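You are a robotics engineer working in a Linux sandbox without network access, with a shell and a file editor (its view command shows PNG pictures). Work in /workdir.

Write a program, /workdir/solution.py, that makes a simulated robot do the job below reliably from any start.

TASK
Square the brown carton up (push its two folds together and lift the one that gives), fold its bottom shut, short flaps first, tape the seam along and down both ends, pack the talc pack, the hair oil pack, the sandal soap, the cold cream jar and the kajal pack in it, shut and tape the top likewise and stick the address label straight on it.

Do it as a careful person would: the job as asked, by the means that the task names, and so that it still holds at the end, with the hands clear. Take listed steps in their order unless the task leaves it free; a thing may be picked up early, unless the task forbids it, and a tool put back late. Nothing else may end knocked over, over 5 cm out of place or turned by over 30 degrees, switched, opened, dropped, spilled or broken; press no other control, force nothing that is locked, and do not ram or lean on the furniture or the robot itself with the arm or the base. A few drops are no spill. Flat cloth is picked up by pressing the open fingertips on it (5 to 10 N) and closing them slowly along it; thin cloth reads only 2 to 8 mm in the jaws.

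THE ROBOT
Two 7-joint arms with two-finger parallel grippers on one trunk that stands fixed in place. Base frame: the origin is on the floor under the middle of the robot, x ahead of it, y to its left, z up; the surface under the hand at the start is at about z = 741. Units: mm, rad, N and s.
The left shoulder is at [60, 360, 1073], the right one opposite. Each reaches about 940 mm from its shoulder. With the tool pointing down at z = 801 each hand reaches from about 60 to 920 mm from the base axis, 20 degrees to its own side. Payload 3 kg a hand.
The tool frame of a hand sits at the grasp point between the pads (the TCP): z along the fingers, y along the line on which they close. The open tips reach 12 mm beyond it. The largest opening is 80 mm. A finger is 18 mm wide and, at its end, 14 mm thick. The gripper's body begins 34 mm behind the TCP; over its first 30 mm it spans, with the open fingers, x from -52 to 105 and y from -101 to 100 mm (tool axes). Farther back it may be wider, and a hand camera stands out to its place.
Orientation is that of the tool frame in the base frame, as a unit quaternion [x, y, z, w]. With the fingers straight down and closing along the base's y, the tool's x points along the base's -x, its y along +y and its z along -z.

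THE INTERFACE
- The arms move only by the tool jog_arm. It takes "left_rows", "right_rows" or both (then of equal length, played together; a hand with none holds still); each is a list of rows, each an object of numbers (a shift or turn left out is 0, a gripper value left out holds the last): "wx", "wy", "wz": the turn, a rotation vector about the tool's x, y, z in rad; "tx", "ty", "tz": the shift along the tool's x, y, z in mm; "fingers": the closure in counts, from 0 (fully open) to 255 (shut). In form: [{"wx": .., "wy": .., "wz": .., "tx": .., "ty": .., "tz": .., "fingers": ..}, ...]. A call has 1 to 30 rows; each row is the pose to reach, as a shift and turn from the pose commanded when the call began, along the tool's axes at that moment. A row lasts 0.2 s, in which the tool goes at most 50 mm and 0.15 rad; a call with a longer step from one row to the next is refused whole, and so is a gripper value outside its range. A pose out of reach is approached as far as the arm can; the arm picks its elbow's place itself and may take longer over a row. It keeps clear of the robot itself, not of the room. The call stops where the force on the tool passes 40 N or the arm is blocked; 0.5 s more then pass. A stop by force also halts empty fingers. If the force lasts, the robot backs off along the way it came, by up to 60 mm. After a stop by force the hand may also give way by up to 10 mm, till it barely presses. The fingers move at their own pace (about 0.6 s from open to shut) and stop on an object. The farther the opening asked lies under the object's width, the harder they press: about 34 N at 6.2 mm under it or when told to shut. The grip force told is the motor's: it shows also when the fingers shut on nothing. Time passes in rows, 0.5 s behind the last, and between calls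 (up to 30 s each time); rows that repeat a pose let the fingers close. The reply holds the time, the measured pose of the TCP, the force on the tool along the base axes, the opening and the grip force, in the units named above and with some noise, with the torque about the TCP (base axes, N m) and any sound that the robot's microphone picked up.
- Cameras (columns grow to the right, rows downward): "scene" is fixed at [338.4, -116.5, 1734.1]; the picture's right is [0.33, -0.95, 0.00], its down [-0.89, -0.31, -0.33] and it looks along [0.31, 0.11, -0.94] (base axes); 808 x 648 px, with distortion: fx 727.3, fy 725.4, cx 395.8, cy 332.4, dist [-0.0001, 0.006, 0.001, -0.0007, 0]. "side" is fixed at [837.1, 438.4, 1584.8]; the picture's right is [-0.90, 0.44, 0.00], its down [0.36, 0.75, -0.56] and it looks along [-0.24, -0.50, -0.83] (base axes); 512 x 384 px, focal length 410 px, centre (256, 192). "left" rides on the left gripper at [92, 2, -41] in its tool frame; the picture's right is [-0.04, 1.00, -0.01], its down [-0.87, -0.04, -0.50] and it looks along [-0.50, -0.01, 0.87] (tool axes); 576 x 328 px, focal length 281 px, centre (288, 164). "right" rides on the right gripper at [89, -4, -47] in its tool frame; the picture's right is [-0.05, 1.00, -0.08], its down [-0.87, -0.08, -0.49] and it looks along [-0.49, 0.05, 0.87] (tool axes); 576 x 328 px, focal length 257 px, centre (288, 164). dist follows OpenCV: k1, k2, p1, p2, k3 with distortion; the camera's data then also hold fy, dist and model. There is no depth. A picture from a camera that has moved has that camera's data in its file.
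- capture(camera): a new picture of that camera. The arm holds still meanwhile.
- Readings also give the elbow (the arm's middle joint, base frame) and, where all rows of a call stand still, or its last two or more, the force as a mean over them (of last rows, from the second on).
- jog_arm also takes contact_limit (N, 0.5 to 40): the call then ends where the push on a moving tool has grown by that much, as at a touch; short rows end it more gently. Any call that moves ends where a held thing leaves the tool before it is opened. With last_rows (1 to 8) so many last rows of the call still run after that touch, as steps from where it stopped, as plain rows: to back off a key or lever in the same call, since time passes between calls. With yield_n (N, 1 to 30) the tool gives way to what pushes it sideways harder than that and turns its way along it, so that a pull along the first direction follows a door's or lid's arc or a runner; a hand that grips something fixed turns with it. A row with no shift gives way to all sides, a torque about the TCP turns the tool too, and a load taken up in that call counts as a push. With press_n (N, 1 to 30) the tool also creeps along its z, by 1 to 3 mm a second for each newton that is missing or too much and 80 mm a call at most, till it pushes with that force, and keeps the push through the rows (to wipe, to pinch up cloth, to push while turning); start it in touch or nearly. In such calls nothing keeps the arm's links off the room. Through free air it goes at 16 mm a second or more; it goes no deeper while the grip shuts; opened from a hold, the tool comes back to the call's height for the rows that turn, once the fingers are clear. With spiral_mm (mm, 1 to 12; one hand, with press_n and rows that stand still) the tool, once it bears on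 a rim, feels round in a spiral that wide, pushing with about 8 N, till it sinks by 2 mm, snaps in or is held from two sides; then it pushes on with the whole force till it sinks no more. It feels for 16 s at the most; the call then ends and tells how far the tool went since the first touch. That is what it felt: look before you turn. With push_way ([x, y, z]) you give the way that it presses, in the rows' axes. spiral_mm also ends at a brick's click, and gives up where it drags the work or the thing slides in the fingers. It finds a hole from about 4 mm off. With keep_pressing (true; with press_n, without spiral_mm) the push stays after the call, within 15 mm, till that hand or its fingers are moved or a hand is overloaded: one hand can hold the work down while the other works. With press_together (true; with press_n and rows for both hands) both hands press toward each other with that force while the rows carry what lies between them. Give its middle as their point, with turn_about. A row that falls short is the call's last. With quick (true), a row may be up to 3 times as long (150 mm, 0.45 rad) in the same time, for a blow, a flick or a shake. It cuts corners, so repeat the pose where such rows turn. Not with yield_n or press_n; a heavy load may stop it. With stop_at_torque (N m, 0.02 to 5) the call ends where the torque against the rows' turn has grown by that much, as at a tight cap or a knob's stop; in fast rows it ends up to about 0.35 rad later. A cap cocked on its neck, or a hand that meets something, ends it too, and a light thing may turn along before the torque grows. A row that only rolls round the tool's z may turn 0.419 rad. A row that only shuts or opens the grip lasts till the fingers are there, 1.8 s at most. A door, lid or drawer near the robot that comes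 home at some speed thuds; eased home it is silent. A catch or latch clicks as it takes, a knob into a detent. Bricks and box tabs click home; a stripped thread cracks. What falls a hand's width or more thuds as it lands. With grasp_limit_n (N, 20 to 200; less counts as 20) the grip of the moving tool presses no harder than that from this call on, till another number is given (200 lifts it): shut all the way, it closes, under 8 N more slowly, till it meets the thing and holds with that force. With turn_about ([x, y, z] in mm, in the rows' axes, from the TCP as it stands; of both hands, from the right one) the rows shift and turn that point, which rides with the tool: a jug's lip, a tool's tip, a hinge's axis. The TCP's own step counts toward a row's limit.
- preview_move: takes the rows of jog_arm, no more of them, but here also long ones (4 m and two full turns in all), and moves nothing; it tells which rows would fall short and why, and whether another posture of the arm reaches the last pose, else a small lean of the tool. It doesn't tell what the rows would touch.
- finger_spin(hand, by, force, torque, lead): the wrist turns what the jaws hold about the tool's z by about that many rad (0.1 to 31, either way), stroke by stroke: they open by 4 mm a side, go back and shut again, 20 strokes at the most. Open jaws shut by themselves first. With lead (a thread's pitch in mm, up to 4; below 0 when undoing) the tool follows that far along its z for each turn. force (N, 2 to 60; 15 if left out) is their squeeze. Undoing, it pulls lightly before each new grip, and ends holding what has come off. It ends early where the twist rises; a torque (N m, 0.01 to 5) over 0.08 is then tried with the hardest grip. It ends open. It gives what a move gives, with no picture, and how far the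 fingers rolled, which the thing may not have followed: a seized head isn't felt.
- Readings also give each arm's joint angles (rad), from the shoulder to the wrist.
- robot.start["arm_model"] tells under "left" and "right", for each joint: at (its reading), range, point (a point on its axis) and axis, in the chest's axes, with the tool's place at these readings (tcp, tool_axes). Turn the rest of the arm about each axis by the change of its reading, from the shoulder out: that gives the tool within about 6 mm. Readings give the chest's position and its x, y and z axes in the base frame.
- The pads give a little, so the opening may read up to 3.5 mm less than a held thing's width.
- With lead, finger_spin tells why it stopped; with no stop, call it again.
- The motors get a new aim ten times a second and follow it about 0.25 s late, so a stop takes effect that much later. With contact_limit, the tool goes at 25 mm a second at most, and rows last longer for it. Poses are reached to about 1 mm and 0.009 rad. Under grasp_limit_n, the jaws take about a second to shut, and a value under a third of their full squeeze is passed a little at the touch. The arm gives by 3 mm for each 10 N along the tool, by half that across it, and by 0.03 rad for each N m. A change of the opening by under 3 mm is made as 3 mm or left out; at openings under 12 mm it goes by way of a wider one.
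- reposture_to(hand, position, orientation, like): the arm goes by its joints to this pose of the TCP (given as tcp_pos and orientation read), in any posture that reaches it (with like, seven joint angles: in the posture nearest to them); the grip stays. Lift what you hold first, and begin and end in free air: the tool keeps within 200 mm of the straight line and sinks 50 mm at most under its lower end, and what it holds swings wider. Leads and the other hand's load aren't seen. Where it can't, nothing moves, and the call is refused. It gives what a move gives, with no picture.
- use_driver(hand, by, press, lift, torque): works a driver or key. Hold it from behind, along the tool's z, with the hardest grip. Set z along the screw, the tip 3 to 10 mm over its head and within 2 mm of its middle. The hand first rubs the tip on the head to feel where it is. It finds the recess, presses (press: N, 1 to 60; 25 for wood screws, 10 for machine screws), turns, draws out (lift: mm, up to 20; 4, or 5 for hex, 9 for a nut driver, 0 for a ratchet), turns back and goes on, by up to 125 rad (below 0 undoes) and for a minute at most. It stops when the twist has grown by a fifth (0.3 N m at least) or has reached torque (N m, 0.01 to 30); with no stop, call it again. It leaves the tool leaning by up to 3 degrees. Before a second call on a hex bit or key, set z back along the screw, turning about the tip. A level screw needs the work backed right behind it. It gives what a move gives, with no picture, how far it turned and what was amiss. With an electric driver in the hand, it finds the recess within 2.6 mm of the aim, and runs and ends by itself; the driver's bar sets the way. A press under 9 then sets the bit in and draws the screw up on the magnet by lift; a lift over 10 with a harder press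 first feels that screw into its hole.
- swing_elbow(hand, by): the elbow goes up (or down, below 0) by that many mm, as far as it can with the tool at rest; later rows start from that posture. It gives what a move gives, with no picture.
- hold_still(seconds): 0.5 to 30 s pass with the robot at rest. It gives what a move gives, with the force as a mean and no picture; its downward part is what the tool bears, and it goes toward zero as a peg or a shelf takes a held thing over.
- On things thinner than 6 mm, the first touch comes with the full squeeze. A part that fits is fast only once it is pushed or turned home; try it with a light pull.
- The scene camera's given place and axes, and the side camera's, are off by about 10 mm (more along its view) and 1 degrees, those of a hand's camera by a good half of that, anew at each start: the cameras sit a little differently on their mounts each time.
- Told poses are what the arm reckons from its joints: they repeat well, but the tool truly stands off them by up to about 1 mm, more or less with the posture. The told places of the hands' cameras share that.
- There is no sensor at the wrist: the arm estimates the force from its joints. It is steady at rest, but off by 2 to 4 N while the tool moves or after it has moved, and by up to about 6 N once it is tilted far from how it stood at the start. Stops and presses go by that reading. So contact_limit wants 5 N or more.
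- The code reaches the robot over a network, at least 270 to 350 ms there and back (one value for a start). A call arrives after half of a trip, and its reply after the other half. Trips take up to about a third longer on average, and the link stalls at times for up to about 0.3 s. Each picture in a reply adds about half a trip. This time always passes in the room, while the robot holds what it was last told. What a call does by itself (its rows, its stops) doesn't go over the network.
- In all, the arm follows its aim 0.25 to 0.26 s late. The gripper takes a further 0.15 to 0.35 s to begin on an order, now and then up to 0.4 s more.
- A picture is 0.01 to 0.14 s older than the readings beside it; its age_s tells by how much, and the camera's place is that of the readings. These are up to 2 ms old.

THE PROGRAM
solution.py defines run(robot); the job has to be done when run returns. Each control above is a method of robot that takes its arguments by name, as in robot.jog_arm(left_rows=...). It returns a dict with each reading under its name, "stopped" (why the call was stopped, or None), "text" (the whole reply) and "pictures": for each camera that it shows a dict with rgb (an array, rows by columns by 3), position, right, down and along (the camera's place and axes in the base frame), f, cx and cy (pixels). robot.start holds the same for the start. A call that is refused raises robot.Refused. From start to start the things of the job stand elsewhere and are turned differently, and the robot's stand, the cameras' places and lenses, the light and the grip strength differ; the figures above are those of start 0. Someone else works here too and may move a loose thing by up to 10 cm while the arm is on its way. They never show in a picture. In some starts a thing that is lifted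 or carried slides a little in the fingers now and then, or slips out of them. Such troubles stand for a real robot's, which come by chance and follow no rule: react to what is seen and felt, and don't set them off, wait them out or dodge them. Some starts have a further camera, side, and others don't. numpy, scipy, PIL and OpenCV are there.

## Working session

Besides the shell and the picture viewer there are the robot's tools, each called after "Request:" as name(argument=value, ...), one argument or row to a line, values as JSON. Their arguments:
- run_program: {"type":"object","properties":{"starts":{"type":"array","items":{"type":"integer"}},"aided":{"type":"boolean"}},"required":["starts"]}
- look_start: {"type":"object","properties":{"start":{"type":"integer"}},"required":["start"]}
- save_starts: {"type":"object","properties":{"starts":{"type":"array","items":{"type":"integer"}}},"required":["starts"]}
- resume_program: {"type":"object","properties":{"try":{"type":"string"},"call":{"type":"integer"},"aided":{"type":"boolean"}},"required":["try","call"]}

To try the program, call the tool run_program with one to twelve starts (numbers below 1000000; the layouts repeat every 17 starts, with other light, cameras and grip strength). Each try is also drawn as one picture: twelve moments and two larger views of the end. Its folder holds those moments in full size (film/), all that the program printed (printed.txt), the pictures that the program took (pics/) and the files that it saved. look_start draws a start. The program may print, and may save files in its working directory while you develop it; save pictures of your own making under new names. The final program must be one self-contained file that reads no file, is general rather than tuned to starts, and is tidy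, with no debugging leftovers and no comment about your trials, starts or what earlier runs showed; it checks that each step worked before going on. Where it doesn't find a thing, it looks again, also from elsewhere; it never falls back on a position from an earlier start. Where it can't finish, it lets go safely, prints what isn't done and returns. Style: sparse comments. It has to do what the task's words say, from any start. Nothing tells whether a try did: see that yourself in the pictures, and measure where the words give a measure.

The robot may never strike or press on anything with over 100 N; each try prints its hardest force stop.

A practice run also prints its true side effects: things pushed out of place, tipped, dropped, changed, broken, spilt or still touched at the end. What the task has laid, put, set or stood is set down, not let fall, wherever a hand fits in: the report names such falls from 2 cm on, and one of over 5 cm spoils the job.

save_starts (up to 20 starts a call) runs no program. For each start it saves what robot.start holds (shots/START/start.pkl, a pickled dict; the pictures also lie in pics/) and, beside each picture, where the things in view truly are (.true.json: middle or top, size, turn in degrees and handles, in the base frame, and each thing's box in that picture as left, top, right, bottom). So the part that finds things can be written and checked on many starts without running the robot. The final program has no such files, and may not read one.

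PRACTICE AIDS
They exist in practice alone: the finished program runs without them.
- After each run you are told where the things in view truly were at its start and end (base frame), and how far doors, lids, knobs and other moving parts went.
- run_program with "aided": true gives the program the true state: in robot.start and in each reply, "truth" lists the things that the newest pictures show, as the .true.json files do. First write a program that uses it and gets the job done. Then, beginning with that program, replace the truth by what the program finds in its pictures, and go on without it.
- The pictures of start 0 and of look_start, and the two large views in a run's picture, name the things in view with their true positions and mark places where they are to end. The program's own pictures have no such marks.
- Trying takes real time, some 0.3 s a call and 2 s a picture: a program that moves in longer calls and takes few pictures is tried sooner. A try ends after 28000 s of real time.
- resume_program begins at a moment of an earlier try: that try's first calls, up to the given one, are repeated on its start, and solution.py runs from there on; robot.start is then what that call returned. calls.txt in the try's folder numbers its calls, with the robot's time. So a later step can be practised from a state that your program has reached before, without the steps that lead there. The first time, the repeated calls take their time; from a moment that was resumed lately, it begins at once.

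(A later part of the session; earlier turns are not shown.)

```bash
cd /workdir && cat src/a_base.py src/a_kin.py src/b_arms.py src/c_cam.py src/d_shapes.py
```

```text
import re
from itertools import product

import cv2
import numpy as np
from scipy import ndimage
from scipy.optimize import least_squares
from scipy.spatial.transform import Rotation

HANDS = ("left", "right")
EX, EY, EZ = np.eye(3)
rad, deg = np.radians, np.degrees
SIDES = tuple(zip(HANDS, (1, -1)))
TABLE = 741.0


class Failed(Exception):
    pass


# ---------------------------------------------------------------- geometry

def unit(v):
    v = np.asarray(v, float)
    return v / np.linalg.norm(v)


def sin(angle):
    return np.sin(rad(angle))


def cos(angle):
    return np.cos(rad(angle))


def wrap(angle, period=360.0):
    return (angle + period / 2) % period - period / 2


def heading(v):
    return deg(np.arctan2(v[1], v[0]))


def rot(axis, angle):
    return Rotation.from_rotvec(unit(axis) * rad(angle)).as_matrix()


def pose(p=(0, 0, 0), R=np.eye(3)):
    T = np.eye(4)
    T[:3, :3], T[:3, 3] = R, p
    return T


def inv(T):
    return pose(-T[:3, :3].T @ T[:3, 3], T[:3, :3].T)


def apply(T, points):
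    return np.asarray(points, float) @ T[:3, :3].T + T[:3, 3]


def flat_pose(x, y, z, yaw):
    return pose((x, y, z), rot(EZ, yaw))


def shifted(T, by):
    return pose(T[:3, 3] + np.asarray(by, float), T[:3, :3])


def turn_about(point, axis, angle):
    R = rot(axis, angle)
    return pose(np.asarray(point, float) - R @ point, R)


def aim(z, x):
    """Tool axes with the fingers along z and the camera's side toward x."""
    z = unit(z)
    y = unit(np.cross(z, x))
    return np.column_stack([np.cross(y, z), y, z])


def rotvec(R):
    return Rotation.from_matrix(R).as_rotvec()


def gap(A, B):
    return np.linalg.norm(A[:3, 3] - B[:3, 3]), np.linalg.norm(rotvec(A[:3, :3].T @ B[:3, :3]))


def blend(A, B, s):
    turn = Rotation.from_rotvec(rotvec(A[:3, :3].T @ B[:3, :3]) * s).as_matrix()
    return pose(A[:3, 3] * (1 - s) + B[:3, 3] * s, A[:3, :3] @ turn)


DOWN = aim(-EZ, -EX)


class Chain:
    """One arm's joints, to foresee what it can reach."""

    def __init__(self, model, chest):
        self.zero = np.array(model["at"])
        self.low, self.high = np.array(model["range"]).T
        self.points = apply(chest, model["point"])
        self.axes = np.array([chest[:3, :3] @ unit(a) for a in model["axis"]])
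        self.skew = np.array([np.cross(np.eye(3), a) for a in self.axes])
        self.skew2 = self.skew @ self.skew
        self.tool = chest @ pose(model["tcp"], Rotation.from_matrix(np.array(model["tool_axes"]).T).as_matrix())
        self.shoulder = self.points[0]
        self.low[3] = max(self.low[3], 0.55)
        self.wary = np.array([0.1, 0.1, 0.1, 0, 0.1, 0.1, 0.2])

    def forward(self, q):
        d = (q - self.zero)[:, None, None]
        turns = np.eye(3) + np.sin(d) * self.skew + (1 - np.cos(d)) * self.skew2
        R, p = np.eye(3), np.zeros(3)
        points, axes = np.empty((7, 3)), np.empty((7, 3))
        for i in range(7):
            points[i], axes[i] = R @ self.points[i] + p, R @ self.axes[i]
            R = R @ turns[i]
            p = points[i] - R @ self.points[i]
        return pose(p, R) @ self.tool, points, axes

    def wrist(self, T):
        back = T[:3, 3] - 207 * T[:3, 2]
        toward = self.shoulder - back
        return back + 88 * unit(toward - toward @ T[:3, 2] * T[:3, 2])

    def span(self, T):
        """From the shoulder to the wrist; the stretched arm has 720."""
        return np.linalg.norm(self.wrist(T) - self.shoulder)

    def solve(self, goal, q, steps=25):
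        """Joint angles near q for that pose, and by how many mm they miss it."""
        q = q.copy()
        for k in range(steps + 1):
            T, points, axes = self.forward(q)
            error = np.r_[(goal[:3, 3] - T[:3, 3]) / 300, cv2.Rodrigues(goal[:3, :3] @ T[:3, :3].T)[0][:, 0]]
            miss = 300 * np.linalg.norm(error)
            if k == steps or (miss < 0.5 and k >= 2):
                return q, miss
            J = np.vstack([np.cross(axes, T[:3, 3] - points).T / 300, axes.T])
            ease = 0.3 * (np.maximum(self.low + 0.5 - q, 0) - np.maximum(q - self.high + 0.5, 0)) * (k < steps - 8)
            for _ in range(2):
                back = J.T @ np.linalg.inv(J @ J.T + 0.002 * np.eye(6))
                dq = back @ error + ease - back @ (J @ ease)
                ended = ((q <= self.low) & (dq < 0)) | ((q >= self.high) & (dq > 0))
                if not ended.any():
                    break
                J[:, ended] = 0
            q = np.clip(q + dq / max(1.0, np.abs(dq).max() / 0.3), self.low, self.high)

    def follow(self, q, poses):
        """The posture at the end of the way, and the least room on it; below 0 if the way fails."""
        room, here = 9.0, self.forward(q)[0]
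        for goal in poses:
            d, a = gap(here, goal)
            n = int(max(d / 80, a / 0.3)) + 1
            for i in range(n):
                q, miss = self.solve(blend(here, goal, (i + 1) / n), q)
                if miss > 1.5:
                    return q, -miss
                elbow = self.forward(q)[1][3] - self.shoulder
                room = min(room, max(0, (np.minimum(q - self.low, self.high - q) - self.wary).min()), (elbow[2] + 90) / 300,
                           0.15 + abs(q[5]) / 2)
            here = goal
        return q, room

    def posture(self, poses, near):
        """A posture at the first pose, with the elbow up, from which the others are best followed; and its room."""
        toward = rad(heading(poses[0][:3, 3] - 200 * poses[0][:3, 2] - self.shoulder))
        side = np.sign(self.shoulder[1])
        seeds = [near] + [np.array([toward + side * swing, 0.5, -side * swing, 1.7, q5, 0.9, q7])
                          for swing in (0.0, 0.7) for q5 in (-1.3, 0.0, 1.3) for q7 in (-2.4, 0.8)]
        best = (-np.inf, near, -9.0)
        for seed in seeds:
            q, miss = self.solve(poses[0], seed, 50)
            if miss < 1.0:
                room = self.follow(q, poses)[1]
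                score = min(room, 0.5) - 0.02 * np.abs(q - near).sum()
                if score > best[0]:
                    best = (score, q, room)
        return best[1:]


# ---------------------------------------------------------------- arms

class Arms:
    """Moves the tools through poses of the base frame and keeps track of what is commanded."""

    def __init__(self, robot):
        self.robot = robot
        self.last = robot.start
        self.cmd = {h: self.measured(h) for h in HANDS}
        chest = pose(self.last["chest position"], np.array(self.last["chest axes"]).T)
        self.chain = {h: Chain(self.last["arm_model"][h], chest) for h in HANDS}
        self.high = TABLE + 310
        self.heard = []

    def measured(self, hand):
        return pose(self.last[hand + "_tcp_pos"], Rotation.from_quat(self.last[hand + "_orientation"]).as_matrix())

    def force(self, hand):
        return np.array(self.last[hand + "_force"], float)

    def width(self, hand):
        return self.last[hand + "_grip_width"]

    def joints(self, hand):
        return np.array(self.last[hand + "_joint angles"], float)

    def call(self, control, **args):
        reply = getattr(self.robot, control)(**args)
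        self.last = {**self.last, **reply}
        for sounds in re.findall(r"heard: (.*)", reply["text"]):
            self.heard += re.findall(r"\w+", sounds)
        return reply

    def rows(self, hand, poses, openings):
        rows = []
        for T, opening in zip(poses, openings):
            D = inv(self.cmd[hand]) @ T
            row = dict(zip(("tx", "ty", "tz", "wx", "wy", "wz"), map(float, np.r_[D[:3, 3], rotvec(D[:3, :3])])))
            if opening is not None:
                row["fingers"] = int(round(255 * (1 - np.clip(opening, 0, 80) / 80)))
            rows.append(row)
        return rows

    def move(self, ways, step=45.0, turn=0.14, opening=None, holding=False, **options):
        """ways: a pose or a list of poses for each hand, or a list of such with one pose each.
        opening: one for all, or one for each pose. Returns why the move was stopped, or None."""
        if isinstance(ways, list):
            ways = {h: [w[h] for w in ways] for h in ways[0]}
        ways = {h: [w] if isinstance(w, np.ndarray) else list(w) for h, w in ways.items()}
        legs = max(map(len, ways.values()))
        ways = {h: [self.cmd[h]] + w + w[-1:] * (legs - len(w)) for h, w in ways.items()}
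        dense, openings = {h: [] for h in ways}, []
        for k in range(legs):
            spans = [gap(w[k], w[k + 1]) for w in ways.values()]
            n = max(1, int(np.ceil(max(max(d / step, a / turn) for d, a in spans) - 1e-6)))
            openings += [opening[k] if np.ndim(opening) else opening] * n
            for h, w in ways.items():
                dense[h] += [blend(w[k], w[k + 1], (i + 1) / n) for i in range(n)]
        k = 0
        while k < len(openings):
            part = {h: d[k:k + 30] for h, d in dense.items()}
            reply = self.call("jog_arm", **{h + "_rows": self.rows(h, d, openings[k:]) for h, d in part.items()}, **options)
            why = reply["stopped"] or ("out of reach" if "out of reach" in reply["text"] else None)
            for h, d in part.items():
                self.cmd[h] = d[-1]
                if why or "press_n" in options:
                    self.resync(h)
            row = re.search(r"stopped in row (\d+)", reply["text"])
            if why and (holding or "left the tool" not in reply["text"]):
                return why
            k += int(row.group(1)) if row else 30
        return None

    def resync(self, hand):
        self.cmd[hand] = self.measured(hand)

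    def grip(self, hands, opening, **options):
        hands = [hands] if isinstance(hands, str) else hands
        self.move({h: self.cmd[h] for h in hands}, opening=opening, **options)
        return self.width(hands[0])

    def go(self, ways, **options):
        why = self.move(ways, **options)
        if why:
            raise Failed("a move was stopped: " + why)

    def reposture(self, hand, goal, q, depth=0):
        try:
            reply = self.call("reposture_to", hand=hand, position=goal[:3, 3].tolist(), like=q.tolist(),
                              orientation=Rotation.from_matrix(goal[:3, :3]).as_quat().tolist())
        except self.robot.Refused as refusal:
            if depth > 2:
                raise Failed(f"the {hand} arm finds no way: {refusal}")
            chain, half = self.chain[hand], (self.joints(hand) + q) / 2
            middle = pose((self.cmd[hand][:3, 3] + goal[:3, 3]) / 2 + 40 * EZ, chain.forward(half)[0][:3, :3])
            half = chain.solve(middle, half, 40)[0]
            self.reposture(hand, chain.forward(half)[0], half, depth + 1)
            return self.reposture(hand, goal, q, depth + 1)
        self.cmd[hand] = goal
        if reply["stopped"]:
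            self.resync(hand)
            raise Failed("a move was stopped: " + reply["stopped"])

    def above(self, hand, T):
        inward = unit((self.chain[hand].shoulder - T[:3, 3]) * (1, 1, 0))
        rise = max(self.high - T[2, 3], 0.0)
        return shifted(T, rise * (EZ + 0.12 * inward))

    def reaches(self, hand, way, room=0.05):
        return self.chain[hand].posture([self.above(hand, way[0])] + way, self.joints(hand))[1] > room

    def bring(self, hand, way, opening=None, **options):
        """Takes the hand over everything to above the way's start, in a posture that can follow the way."""
        chain, goal = self.chain[hand], self.above(hand, way[0])
        if self.cmd[hand][2, 3] < self.high - 1:
            why = self.move({hand: self.above(hand, self.cmd[hand])}, **options)
            if why and (why != "out of reach" or self.cmd[hand][2, 3] < self.high - 200):
                raise Failed("a move was stopped: " + why)
        room = chain.follow(self.joints(hand), [goal] + way)[1]
        if gap(self.cmd[hand], goal)[1] > 2.6:
            room = -1.0
        q, best = chain.posture([goal] + way, self.joints(hand)) if room < 0.3 else (None, room)
        if max(room, best) < 0:
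            raise Failed(f"the {hand} hand can't reach {way[0][:3, 3].round()}")
        if room < 0 or room < best - 0.1:
            self.reposture(hand, goal, q)
        why = self.move({hand: goal}, opening=opening, **options)
        if why == "out of reach":
            self.reposture(hand, goal, chain.posture([goal] + way, self.joints(hand))[0])
            why = self.move({hand: goal}, opening=opening, **options)
        if why:
            raise Failed("a move was stopped: " + why)

    def bring_both(self, ways, opening):
        for hand in HANDS:
            self.bring(hand, [w[hand] for w in ways], opening)
        self.go(ways[0], step=35)

    def rest(self, hand):
        side = 1 if hand == "left" else -1
        place = pose((430, side * 520, self.high + 20), DOWN)
        if gap(self.cmd[hand], place)[0] > 20:
            self.bring(hand, [place])


# ---------------------------------------------------------------- cameras

class View:
    def __init__(self, picture, name=""):
        self.name = name
        self.rgb = np.ascontiguousarray(picture["rgb"], np.uint8)
        axes = np.column_stack([picture["right"], picture["down"], picture["along"]])
        self.T = pose(picture["position"], Rotation.from_matrix(axes).as_matrix())
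        self.f = np.array([picture["f"], picture.get("fy") or picture["f"]], float)
        self.c = np.array([picture["cx"], picture["cy"]], float) - 0.5
        dist = picture.get("dist")
        self.dist = np.zeros(5) if dist is None else np.r_[np.asarray(dist, float), np.zeros(5)][:5]
        self.size = self.rgb.shape[1::-1]

    def distort(self, xy):
        k1, k2, p1, p2, k3 = self.dist
        x, y = xy[..., 0], xy[..., 1]
        r2 = np.minimum(x * x + y * y, 3.0)
        k = 1 + r2 * (k1 + r2 * (k2 + r2 * k3))
        return np.stack([x * k + 2 * p1 * x * y + p2 * (r2 + 2 * x * x), y * k + p1 * (r2 + 2 * y * y) + 2 * p2 * x * y], -1)

    def project(self, points):
        q = apply(inv(self.T), points)
        xy = q[..., :2] / np.maximum(q[..., 2:], 1e-3)
        return np.clip((self.distort(xy) if self.dist.any() else xy) * self.f + self.c, -2e4, 2e4)

    def rays(self, pixels):
        seen = (np.asarray(pixels, float) - self.c) / self.f
        xy = seen
        for _ in range(6 if self.dist.any() else 0):
            xy = xy + seen - self.distort(xy)
        return np.concatenate([xy, np.ones_like(xy[..., :1])], -1) @ self.T[:3, :3].T

    def at_height(self, pixels, z):
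        d = self.rays(pixels)
        return self.T[:3, 3] + d * (z - self.T[2, 3]) / d[..., 2:]

    def inside(self, pixels, margin=0):
        return np.all((pixels >= margin) & (pixels <= np.array(self.size) - 1 - margin), -1)

    def plan(self, frame, xs, ys, image=None):
        """The picture as it falls on the xy plane of frame, indexed by x, then y."""
        grid = np.stack([*np.meshgrid(xs, ys, indexing="ij"), np.zeros((len(xs), len(ys)))], -1)
        pixels = self.project(apply(frame, grid)).astype(np.float32)
        return cv2.remap(self.rgb if image is None else image, pixels, None, cv2.INTER_LINEAR), self.inside(pixels)


# ---------------------------------------------------------------- shapes

def lattice(xs, ys, zs, pitch=13.0):
    axes = [np.linspace(a, b, int(np.ceil(abs(b - a) / pitch)) + 1) for a, b in (xs, ys, zs)]
    return np.stack(np.meshgrid(*axes), -1).reshape(-1, 3)


HAND = np.vstack([lattice((-18, 18), (-101, 101), (-34, -100), 19), lattice((80, 105), (-14, 14), (-41, -80), 28),
                  lattice((-52, -30), (-21, 21), (-40, -82), 22), lattice((-45, 45), (-88, 45), (-105, -260), 45)])
FINGER = np.array([(x, y, z) for x in (-9, 0, 9) for y, z in ((0, 12), (14, 12), (18, -2), (22, -16), (26, -30))], float)
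WRIST = lattice((-55, 55), (-55, 55), (-60, 0), 37)


def finger(side, opening):
    return (FINGER + opening / 2 * EY) * (1, side, 1)


def outline(chain, T, opening, sides=(1, -1)):
    """Points on a hand and its wrist."""
    return np.vstack([apply(T, np.vstack([HAND] + [finger(s, opening) for s in sides])), chain.wrist(T) + WRIST])


class Block:
    """Something on the table: a frame under its middle, x along its length, and its size."""

    def __init__(self, T, size):
        self.T, self.size = T, np.array(size, float)

    def distance(self, points):
        p = np.abs(apply(inv(self.T), points)) - self.size * (0.5, 0.5, 1)
        return np.linalg.norm(np.maximum(p, 0), axis=-1) + np.minimum(p.max(-1), 0)

    def grown(self, by):
        return Block(self.T, self.size + (2 * by, 2 * by, 0))

    def footprint(self):
        x, y = self.size[:2] / 2
        return apply(self.T, lattice((-x, x), (-y, y), (0, 0)))


def clearance(points, blocks):
    return min((b.distance(points).min() for b in blocks), default=np.inf)
```

```bash
cd /workdir && cat src/e_carton.py src/f_tape.py
```

```text
# ---------------------------------------------------------------- the carton
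# A carton's frame lies on the table under its middle, y along its length. Lying, its opening faces along x.

END, SIDE, FLAP = 114.0, 79.0, 76.0
UPRIGHT, INVERTED = 100.0, 174.0
ACROSS = flat_pose(0, 0, 0, -90)


def fences(K, half, z, tilt, roll=0.0, x=0.0):
    """Both hands with their open fingertips against two opposite walls; tilt is from level, for each or both."""
    return {h: K @ pose((x, 0, z), rot(EY, roll)) @ pose((0, s * half, 0), rot(EX, s * t) @ aim(-s * EY, EZ))
            @ pose((-7, 0, -12)) for (h, s), t in zip(SIDES, np.broadcast_to(tilt, 2))}


def flap_axes(outward, angle):
    """Along a flap from its crease, and out of its outer face; 0 is upright, 90 shut."""
    return EZ * cos(angle) - outward * sin(angle), outward * cos(angle) + EZ * sin(angle)


def tip_reach(R, normal):
    return 9 * abs(normal @ R[:, 0]) + 7 * abs(normal @ R[:, 1])


class Carton:
    def __init__(self, arms, eyes):
        self.arms, self.eyes = arms, eyes
        self.K = None

    def blocks(self):
        """What the carton takes up with its top flaps spread."""
        flaps = [Block(self.K @ flat_pose(0, 0, 0, yaw) @ pose((half, 0, UPRIGHT), rot(EY, 38)), (14, 2 * width + 8, FLAP + 4))
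                 for yaw, half, width in ((0, SIDE, END), (90, END, SIDE), (180, SIDE, END), (270, END, SIDE))]
        return flaps + [Block(self.K, (2 * SIDE + 8, 2 * END + 8, UPRIGHT + 60))]

    def drag(self, goal):
        arms = self.arms
        for attempt in range(7):
            F = self.eyes.flat()
            off = inv(goal) @ F
            if np.linalg.norm(off[:2, 3]) < 12 + 2 * attempt and abs(heading(off[:, 0])) < 4 + attempt:
                return F
            hold = pose((-20, 0, 25), DOWN)
            arms.bring("right", [F @ hold, goal @ hold], 80)
            arms.go({"right": shifted(F @ hold, 12 * EZ)}, step=30)
            arms.move({"right": shifted(F @ hold, -10 * EZ)}, step=3, contact_limit=5)
            arms.move({"right": goal @ inv(F) @ arms.cmd["right"]}, step=8, turn=0.03, press_n=7)
        raise Failed("the flat carton doesn't slide to where both hands reach it")

    def square(self, F, goal):
        """Pushes the folds together, lifts the right one and leans the walls past square, so that they stay up."""
        arms = self.arms

        def left(F, y, z, lean):
            return F @ pose((0, y, z), rot(EX, -lean) @ aim(-EZ, EY)) @ pose((9, 0, -12))

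        def right(F, y, z):
            return F @ pose((0, y, z), rot(EX, 14) @ DOWN) @ pose((0, 30, -12))

        def rising(a, radius=None):
            s = np.interp(a, (25, 68), (0, 1))
            G, radius = blend(F, goal, s), radius or np.interp(a, (25, 45, 100, 120), (142, 146, 146, 150))
            return {"left": left(G, np.interp(a, (25, 45, 68), (177, 182, 186)), floor["left"] + 1 + 5 * s, 4 + 21 * s),
                    "right": right(G, -35 - radius * cos(a), floor["right"] + level + radius * sin(a))}

        def beside(z):
            return {"left": left(F, 196, z, 4), "right": right(F, -196, z + 2)}

        def squeeze():
            return (arms.force("left") - arms.force("right")) @ F[:3, 1] / 2

        floor, level = dict.fromkeys(HANDS, 0.0), 0.0
        arms.bring_both([beside(24), rising(90)], 60)
        arms.go(beside(10), step=5)
        for hand in HANDS:
            if not arms.move({hand: beside(-8)[hand]}, step=1, contact_limit=6):
                raise Failed("the table isn't felt beside the carton")
            floor[hand] = arms.cmd[hand][2, 3] - beside(0)[hand][2, 3] + 2 * (hand == "right")
            arms.go({hand: shifted(arms.cmd[hand], 2 * EZ)})
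        for level in (-0.7, -1.8, 0.4, -2.8):
            arms.go(rising(2), step=2)
            pushed = squeeze()
            if not arms.move([rising(a) for a in (4, 8, 13, 19, 25)], step=2.2) and 6 < squeeze() < pushed + 5:
                break
            arms.go([rising(2), beside(floor["left"] + 1)], step=3)
        else:
            raise Failed("neither fold of the carton gives")
        arms.go([rising(a) for a in range(30, 91, 5)], step=6)
        arms.go({"left": [left(goal, 215, 50, 25), left(goal, 380, 290, 25)]})
        arms.go({"right": [rising(a)["right"] for a in range(95, 131, 5)]}, step=8)
        arms.go({"right": [rising(a, 150)["right"] for a in range(125, 84, -5)]}, step=8)
        arms.go({"right": [rising(72, 152)["right"], rising(68, 200)["right"]]}, step=8)

    def stand(self, K, goal):
        """Rolls the lying carton onto its top flaps."""
        arms = self.arms
        lying = lambda half, z: fences(K, half, z, 12, -45, -4)
        standing = lambda half, z: fences(goal, half, z, 12, 45, 26)
        arms.bring_both([lying(END + 30, 200), lying(END, 105), standing(END, 128)], 64)
        arms.go(lying(END + 25, 105), step=30)
        arms.go(lying(END - 4, 105), step=4)
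        arms.go(lying(END - 4, 180), step=10)
        arms.go([fences(blend(K, goal, s), END - 4, 180, 12, 90 * s - 45, 30 * s - 4) for s in np.linspace(0, 1, 19)], turn=0.03)
        arms.go([standing(END - 4, 140), standing(END - 4, 128)], step=6)
        arms.go([standing(END + 8, 128), standing(END + 40, 150)], step=6)
        self.K = goal

    def shut(self, top, flared):
        """At each end one finger folds and holds the short flap while the other, closing, draws a long flap over it."""
        arms, K = self.arms, self.K @ pose((0, 0, top - 2))

        def hands(short, side, x, long=None, r=50, out=0, up=0):
            poses = {}
            for h, s in SIDES:
                roll, span = (20 if x > 38 else 30), 94
                for _ in range(4):
                    R = rot(EY, -side * roll) @ rot(EX, s * 22) @ aim(-s * EY, EZ)
                    along, face = flap_axes(s * EY, short)
                    tip = (side * x, s * (END - 2 + out), up - 4) + 26 * along \
                        + face * (2 + tip_reach(R, face) - np.clip(short / 5, 0, 4))
                    if long is not None:
                        along, face = flap_axes(side * EX, long)
                        v = (side * (SIDE - 2), tip[1], 0) + r * along + face * (2 + tip_reach(R, face)) - tip
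                        roll, span = deg(np.arctan2(v[2], side * v[0])), min(94, np.linalg.norm(v))
                poses[h] = K @ pose(tip + R[:, 1] * np.sign(R[0, 1]) * side * span / 2, R) @ pose((0, 0, -12))
            return poses, span - 14

        def through(steps, **options):
            arms.go([p for p, _ in steps], opening=[o for _, o in steps], **options)

        strokes = [(40, -36, 24, 44)] * flared + [(15, -3, 54, 50), (-10, 15, 99, 54)]
        first, start = strokes[0][0], -42 if flared else -7
        arms.bring_both([hands(start, -1, first, out=25)[0], hands(105, -1, 15, 54)[0], hands(105, 1, 15, 54)[0]], 80)
        through([hands(f, -1, first) for f in range(start, 106, 7)], step=6)
        for k, (side, (x, g0, g1, r)) in enumerate((side, stroke) for side in (-1, 1) for stroke in strokes):
            if k:
                through([hands(80, side, x + 22, out=45, up=10), hands(80, side, x + 22, up=10),
                         hands(80, side, x, g0, r, up=10), hands(105, side, x, g0, r)], step=8)
            back = g1 - 63 if g1 > 90 else g0
            through([hands(105, side, x + (g - g0) / 12, g, r) for g in range(g0, g1 + 1, 3)], step=2.5)
            through([hands(105, side, x + (g - g0) / 12, g, r) for g in range(g1, back, -6)], step=5)
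            through([hands(80, side, x, back, r, up=8), hands(80, side, x, back, r, out=45, up=8)], step=10)
        straddle = lambda y, z: fences(K, y, z, 22)
        arms.go([straddle(140, 105), straddle(68, 105)], opening=80, step=15)
        angles = (30, 45, 60, 75, 90)
        arms.go([straddle(68, 60 * cos(g) + 17) for g in angles], opening=[min(80, 158 - 120 * sin(g)) for g in angles], step=5)
        arms.go([straddle(68, 95), straddle(END + 30, 95)], step=12)

    def slide(self, goal, top):
        """Slides the shut carton by two opposite corners, each between the fingers of a hand; this also centres it."""
        arms, K = self.arms, self.K

        def hands(K, out, up=0):
            yaw = 0.45 * heading(K[:, 0]) - 11 - heading(K[:, 0])
            corner = pose((SIDE - 25 * cos(yaw), END + 25 * sin(yaw), top - 22 + up), rot(EZ, yaw)) @ pose((0, out, 0))
            return {h: K @ flat_pose(0, 0, 0, 90 - 90 * s) @ corner @ pose(R=rot(EX, 42 - 6 * s) @ aim(-EY, EZ))
                    @ pose((-7, 0, -12)) for h, s in SIDES}

        arms.bring_both([hands(K, 50, 30), hands(K, 0), hands(goal, 0), hands(goal, 40, 40)], 50)
        arms.go(hands(K, 25), step=10)
        arms.go(hands(K, 0), step=3)
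        arms.go([hands(blend(K, goal, s), 0) for s in np.linspace(0, 1, 25)], step=8)
        arms.go([hands(goal, 10), hands(goal, 40, 40)], step=6)
        self.K = goal

    def turn_over(self, goal):
        """Takes the carton by its long walls, which face the hands, and sets it on its taped bottom."""
        arms, start, end = self.arms, self.K @ ACROSS, goal @ ACROSS

        def hands(K, half, z, roll):
            tilt = 10 * cos(roll)
            edge = 7 * np.sign(tilt)
            return {h: K @ pose((0, 0, z), rot(EY, roll)) @ pose((0, s * half, edge), rot(EX, s * tilt) @ aim(-s * EY, EZ))
                    @ pose((-edge, 0, -12)) for h, s in SIDES}

        low, held = 102, SIDE - 5
        turning = [hands(blend(end, start, -roll / 180), held, 205, roll) for roll in range(-180, 1, 5)]
        arms.bring_both([hands(start, SIDE + 25, 200, -180)] + turning[::6] + [hands(end, held, INVERTED - low, 0)], 80)
        arms.go(hands(start, SIDE + 22, low, -180), step=25)
        arms.go(hands(start, held, low, -180), step=4)
        arms.go(turning, step=12, turn=0.045)
        arms.go(hands(end, held, INVERTED - low + 12, 0), step=12)
        arms.go(hands(end, held, INVERTED - low + 1, 0), step=3)
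        arms.go(hands(end, SIDE + 8, INVERTED - low + 1, 0), step=3)
        arms.go(hands(end, SIDE + 60, 220, 0), step=30)
        self.K = goal

    def swing(self, goal):
        """Turns the open carton round by its near short flap."""
        arms, goal = self.arms, goal @ flat_pose(0, 0, 0, 180)
        hold = pose((0, END - 2, UPRIGHT + FLAP - 24), DOWN)
        way = [blend(self.K, goal, s) @ hold for s in np.linspace(0, 1, 20)]
        arms.bring("right", way, 36)
        arms.go({"right": way[0]}, step=20)
        arms.grip("right", 0, grasp_limit_n=20)
        arms.go({"right": way}, step=10, turn=0.06)
        arms.grip("right", 36)
        self.K = goal @ flat_pose(0, 0, 0, 180)

    def spread(self, K, half, tilts, bend):
        """Hooks two opposite flaps from inside and bends them outward."""
        arms = self.arms

        def hands(angle, up=0):
            poses = {}
            for (h, s), tilt in zip(SIDES, tilts):
                R = rot(EX, s * tilt) @ aim(-s * EY, -EZ)
                along, face = flap_axes(s * EY, angle)
                behind = 20 * max(sin(90 - tilt + angle), 0)
                tip = (0, s * (half - 2), UPRIGHT - 6 + up) + 56 * along - face * (2 + tip_reach(R, face) + behind)
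                poses[h] = K @ pose(tip, R) @ pose((0, 0, -12))
            return poses

        arms.bring_both([hands(10, 60), hands(10), hands(-bend)], 80)
        arms.go(hands(10), step=15)
        arms.go([hands(-f) for f in (*np.linspace(-5, bend, 14), *np.linspace(bend - 6, 12, 7))], step=7)
        arms.go(hands(-12, 80), step=20)


# ---------------------------------------------------------------- the tape gun
# Its frame lies in the middle of the handle, x toward the head, z up as it lies.

HANDLE_Z = 29.0
ROLLER = pose((234, -32, 0))
TAPING_GRIP = pose((43, 0, 0), rot(EY, 9) @ DOWN)


class Gun:
    def __init__(self, arms, eyes):
        self.arms, self.eyes = arms, eyes
        self.G = self.home = None

    def take(self, grip, then):
        arms = self.arms
        self.G = G = self.eyes.gun(self.G)
        arms.bring("right", [G @ grip] + then, 50)
        arms.go({"right": shifted(G @ grip, 45 * EZ)})
        arms.go({"right": G @ grip}, step=5, contact_limit=12)
        if not 17 < arms.grip("right", 0, grasp_limit_n=200) < 27:
            raise Failed("the tape gun's handle isn't in the jaws")

    def lay(self, grip, goal):
        arms = self.arms
        arms.go({"right": shifted(goal @ grip, 22 * EZ)}, step=22, turn=0.08)
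        arms.move({"right": goal @ grip}, step=4, contact_limit=9)
        arms.grip("right", 55)
        arms.go({"right": shifted(goal @ grip, 70 * EZ)}, step=25)
        self.G = goal

    def shift(self, goal):
        grip = pose((45, 0, -3), rot(EX, -8) @ aim(-EZ, -EX))
        self.take(grip, [goal @ grip])
        self.arms.go({"right": shifted(self.G @ grip, 22 * EZ)}, step=10)
        self.lay(grip, goal)

    def tape(self, K):
        """One strip: up the right end, along the seam and down the left end. K lies on the carton's top."""
        arms, park = self.arms, self.G

        def roller(y, z, angle):
            x = -cos(angle) * EY - sin(angle) * EZ
            return K @ pose((0, y, z), np.column_stack([x, np.cross(-EX, x), -EX])) @ inv(ROLLER) @ TAPING_GRIP

        def straddle(z):
            return K @ pose((0, 68, z), rot(EZ, -15) @ rot(EX, 48) @ aim(-EY, -EZ)) @ pose((-9, 0, -12))

        def anchor(z):
            return K @ pose((62, 0, z), rot(EZ, -90) @ rot(EX, 48) @ aim(-EY, -EZ)) @ pose((-9, 0, -12))

        rips = 0

        def roll(*places):
            nonlocal rips
            arms.heard = []
            arms.go({"right": [roller(*p) for p in places]}, step=6, turn=0.06)
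            rips += arms.heard.count("rip")

        def stick(place, stations, depth, deepest, more):
            """Rolls from station to station, pressing deeper wherever no tape is heard to come off."""
            for station in stations:
                before = rips
                roll(place(station, depth))
                while rips == before and depth < deepest:
                    depth += more
                    roll(place(station, depth))
                print("   tape", round(station), depth, rips, arms.force("right").round(), end="")
            return depth

        def hold(place):
            free = arms.force("left")[2]
            arms.go({"left": place(-8)}, step=6)
            push = arms.force("left")[2] - free
            arms.go({"left": place(-8 - np.clip(24 - push, 0, 18) / 1.7)}, step=3); print("   hold", push, arms.force("left"))

        stroke = [roller(-145, -45, 95), roller(-END, 12, 95), roller(END, 12, 65), roller(126, -45, 28)]
        self.take(TAPING_GRIP, [])
        arms.bring("left", [straddle(0), anchor(0)], 80)
        arms.go({"left": straddle(75)})
        hold(straddle)
        arms.bring("right", [roller(-145, 30, 92)] + stroke, step=25, turn=0.08)
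        arms.go({"right": stroke[0]}, step=20)
        depth = stick(lambda z, d: (-126 + d, z, 95), (-44, -28, -9), 1, 12, 1.5)
        roll((-126 + depth, -2, 95), (-123, 7, 95), (-120, 11, 95), (-END, 14, 95))
        top = lambda y, d: (y, 12 - d, np.interp(y, (0, 100), (95, 70)))
        stations = np.linspace(-105, 105, 12)
        depth = stick(top, stations[:4], -1, 8, 0.8)
        arms.go({"left": [straddle(25), anchor(25)]}, step=20)
        hold(anchor)
        stick(top, stations[4:], depth, 8, 0.8)
        roll((END, 13, 58), (122, 10, 46), (126, 3, 36))
        depth = stick(lambda z, d: (126 - d, z, 28), (-9, -27, -43), 1, 12, 1.5)
        for angle in (34, 39, 44, 49, 54, 59):
            roll((126 - depth, -58, angle)); print("   cut", angle, arms.heard, arms.force("right"))
            if "snap" in arms.heard:
                break
        arms.go({"right": [roller(150, -50, 60), roller(150, 70, 70)]}, step=12)
        arms.go({"left": anchor(60)}, step=15)
        arms.bring("right", [park @ TAPING_GRIP], step=25, turn=0.08)
        self.lay(TAPING_GRIP, park)
```

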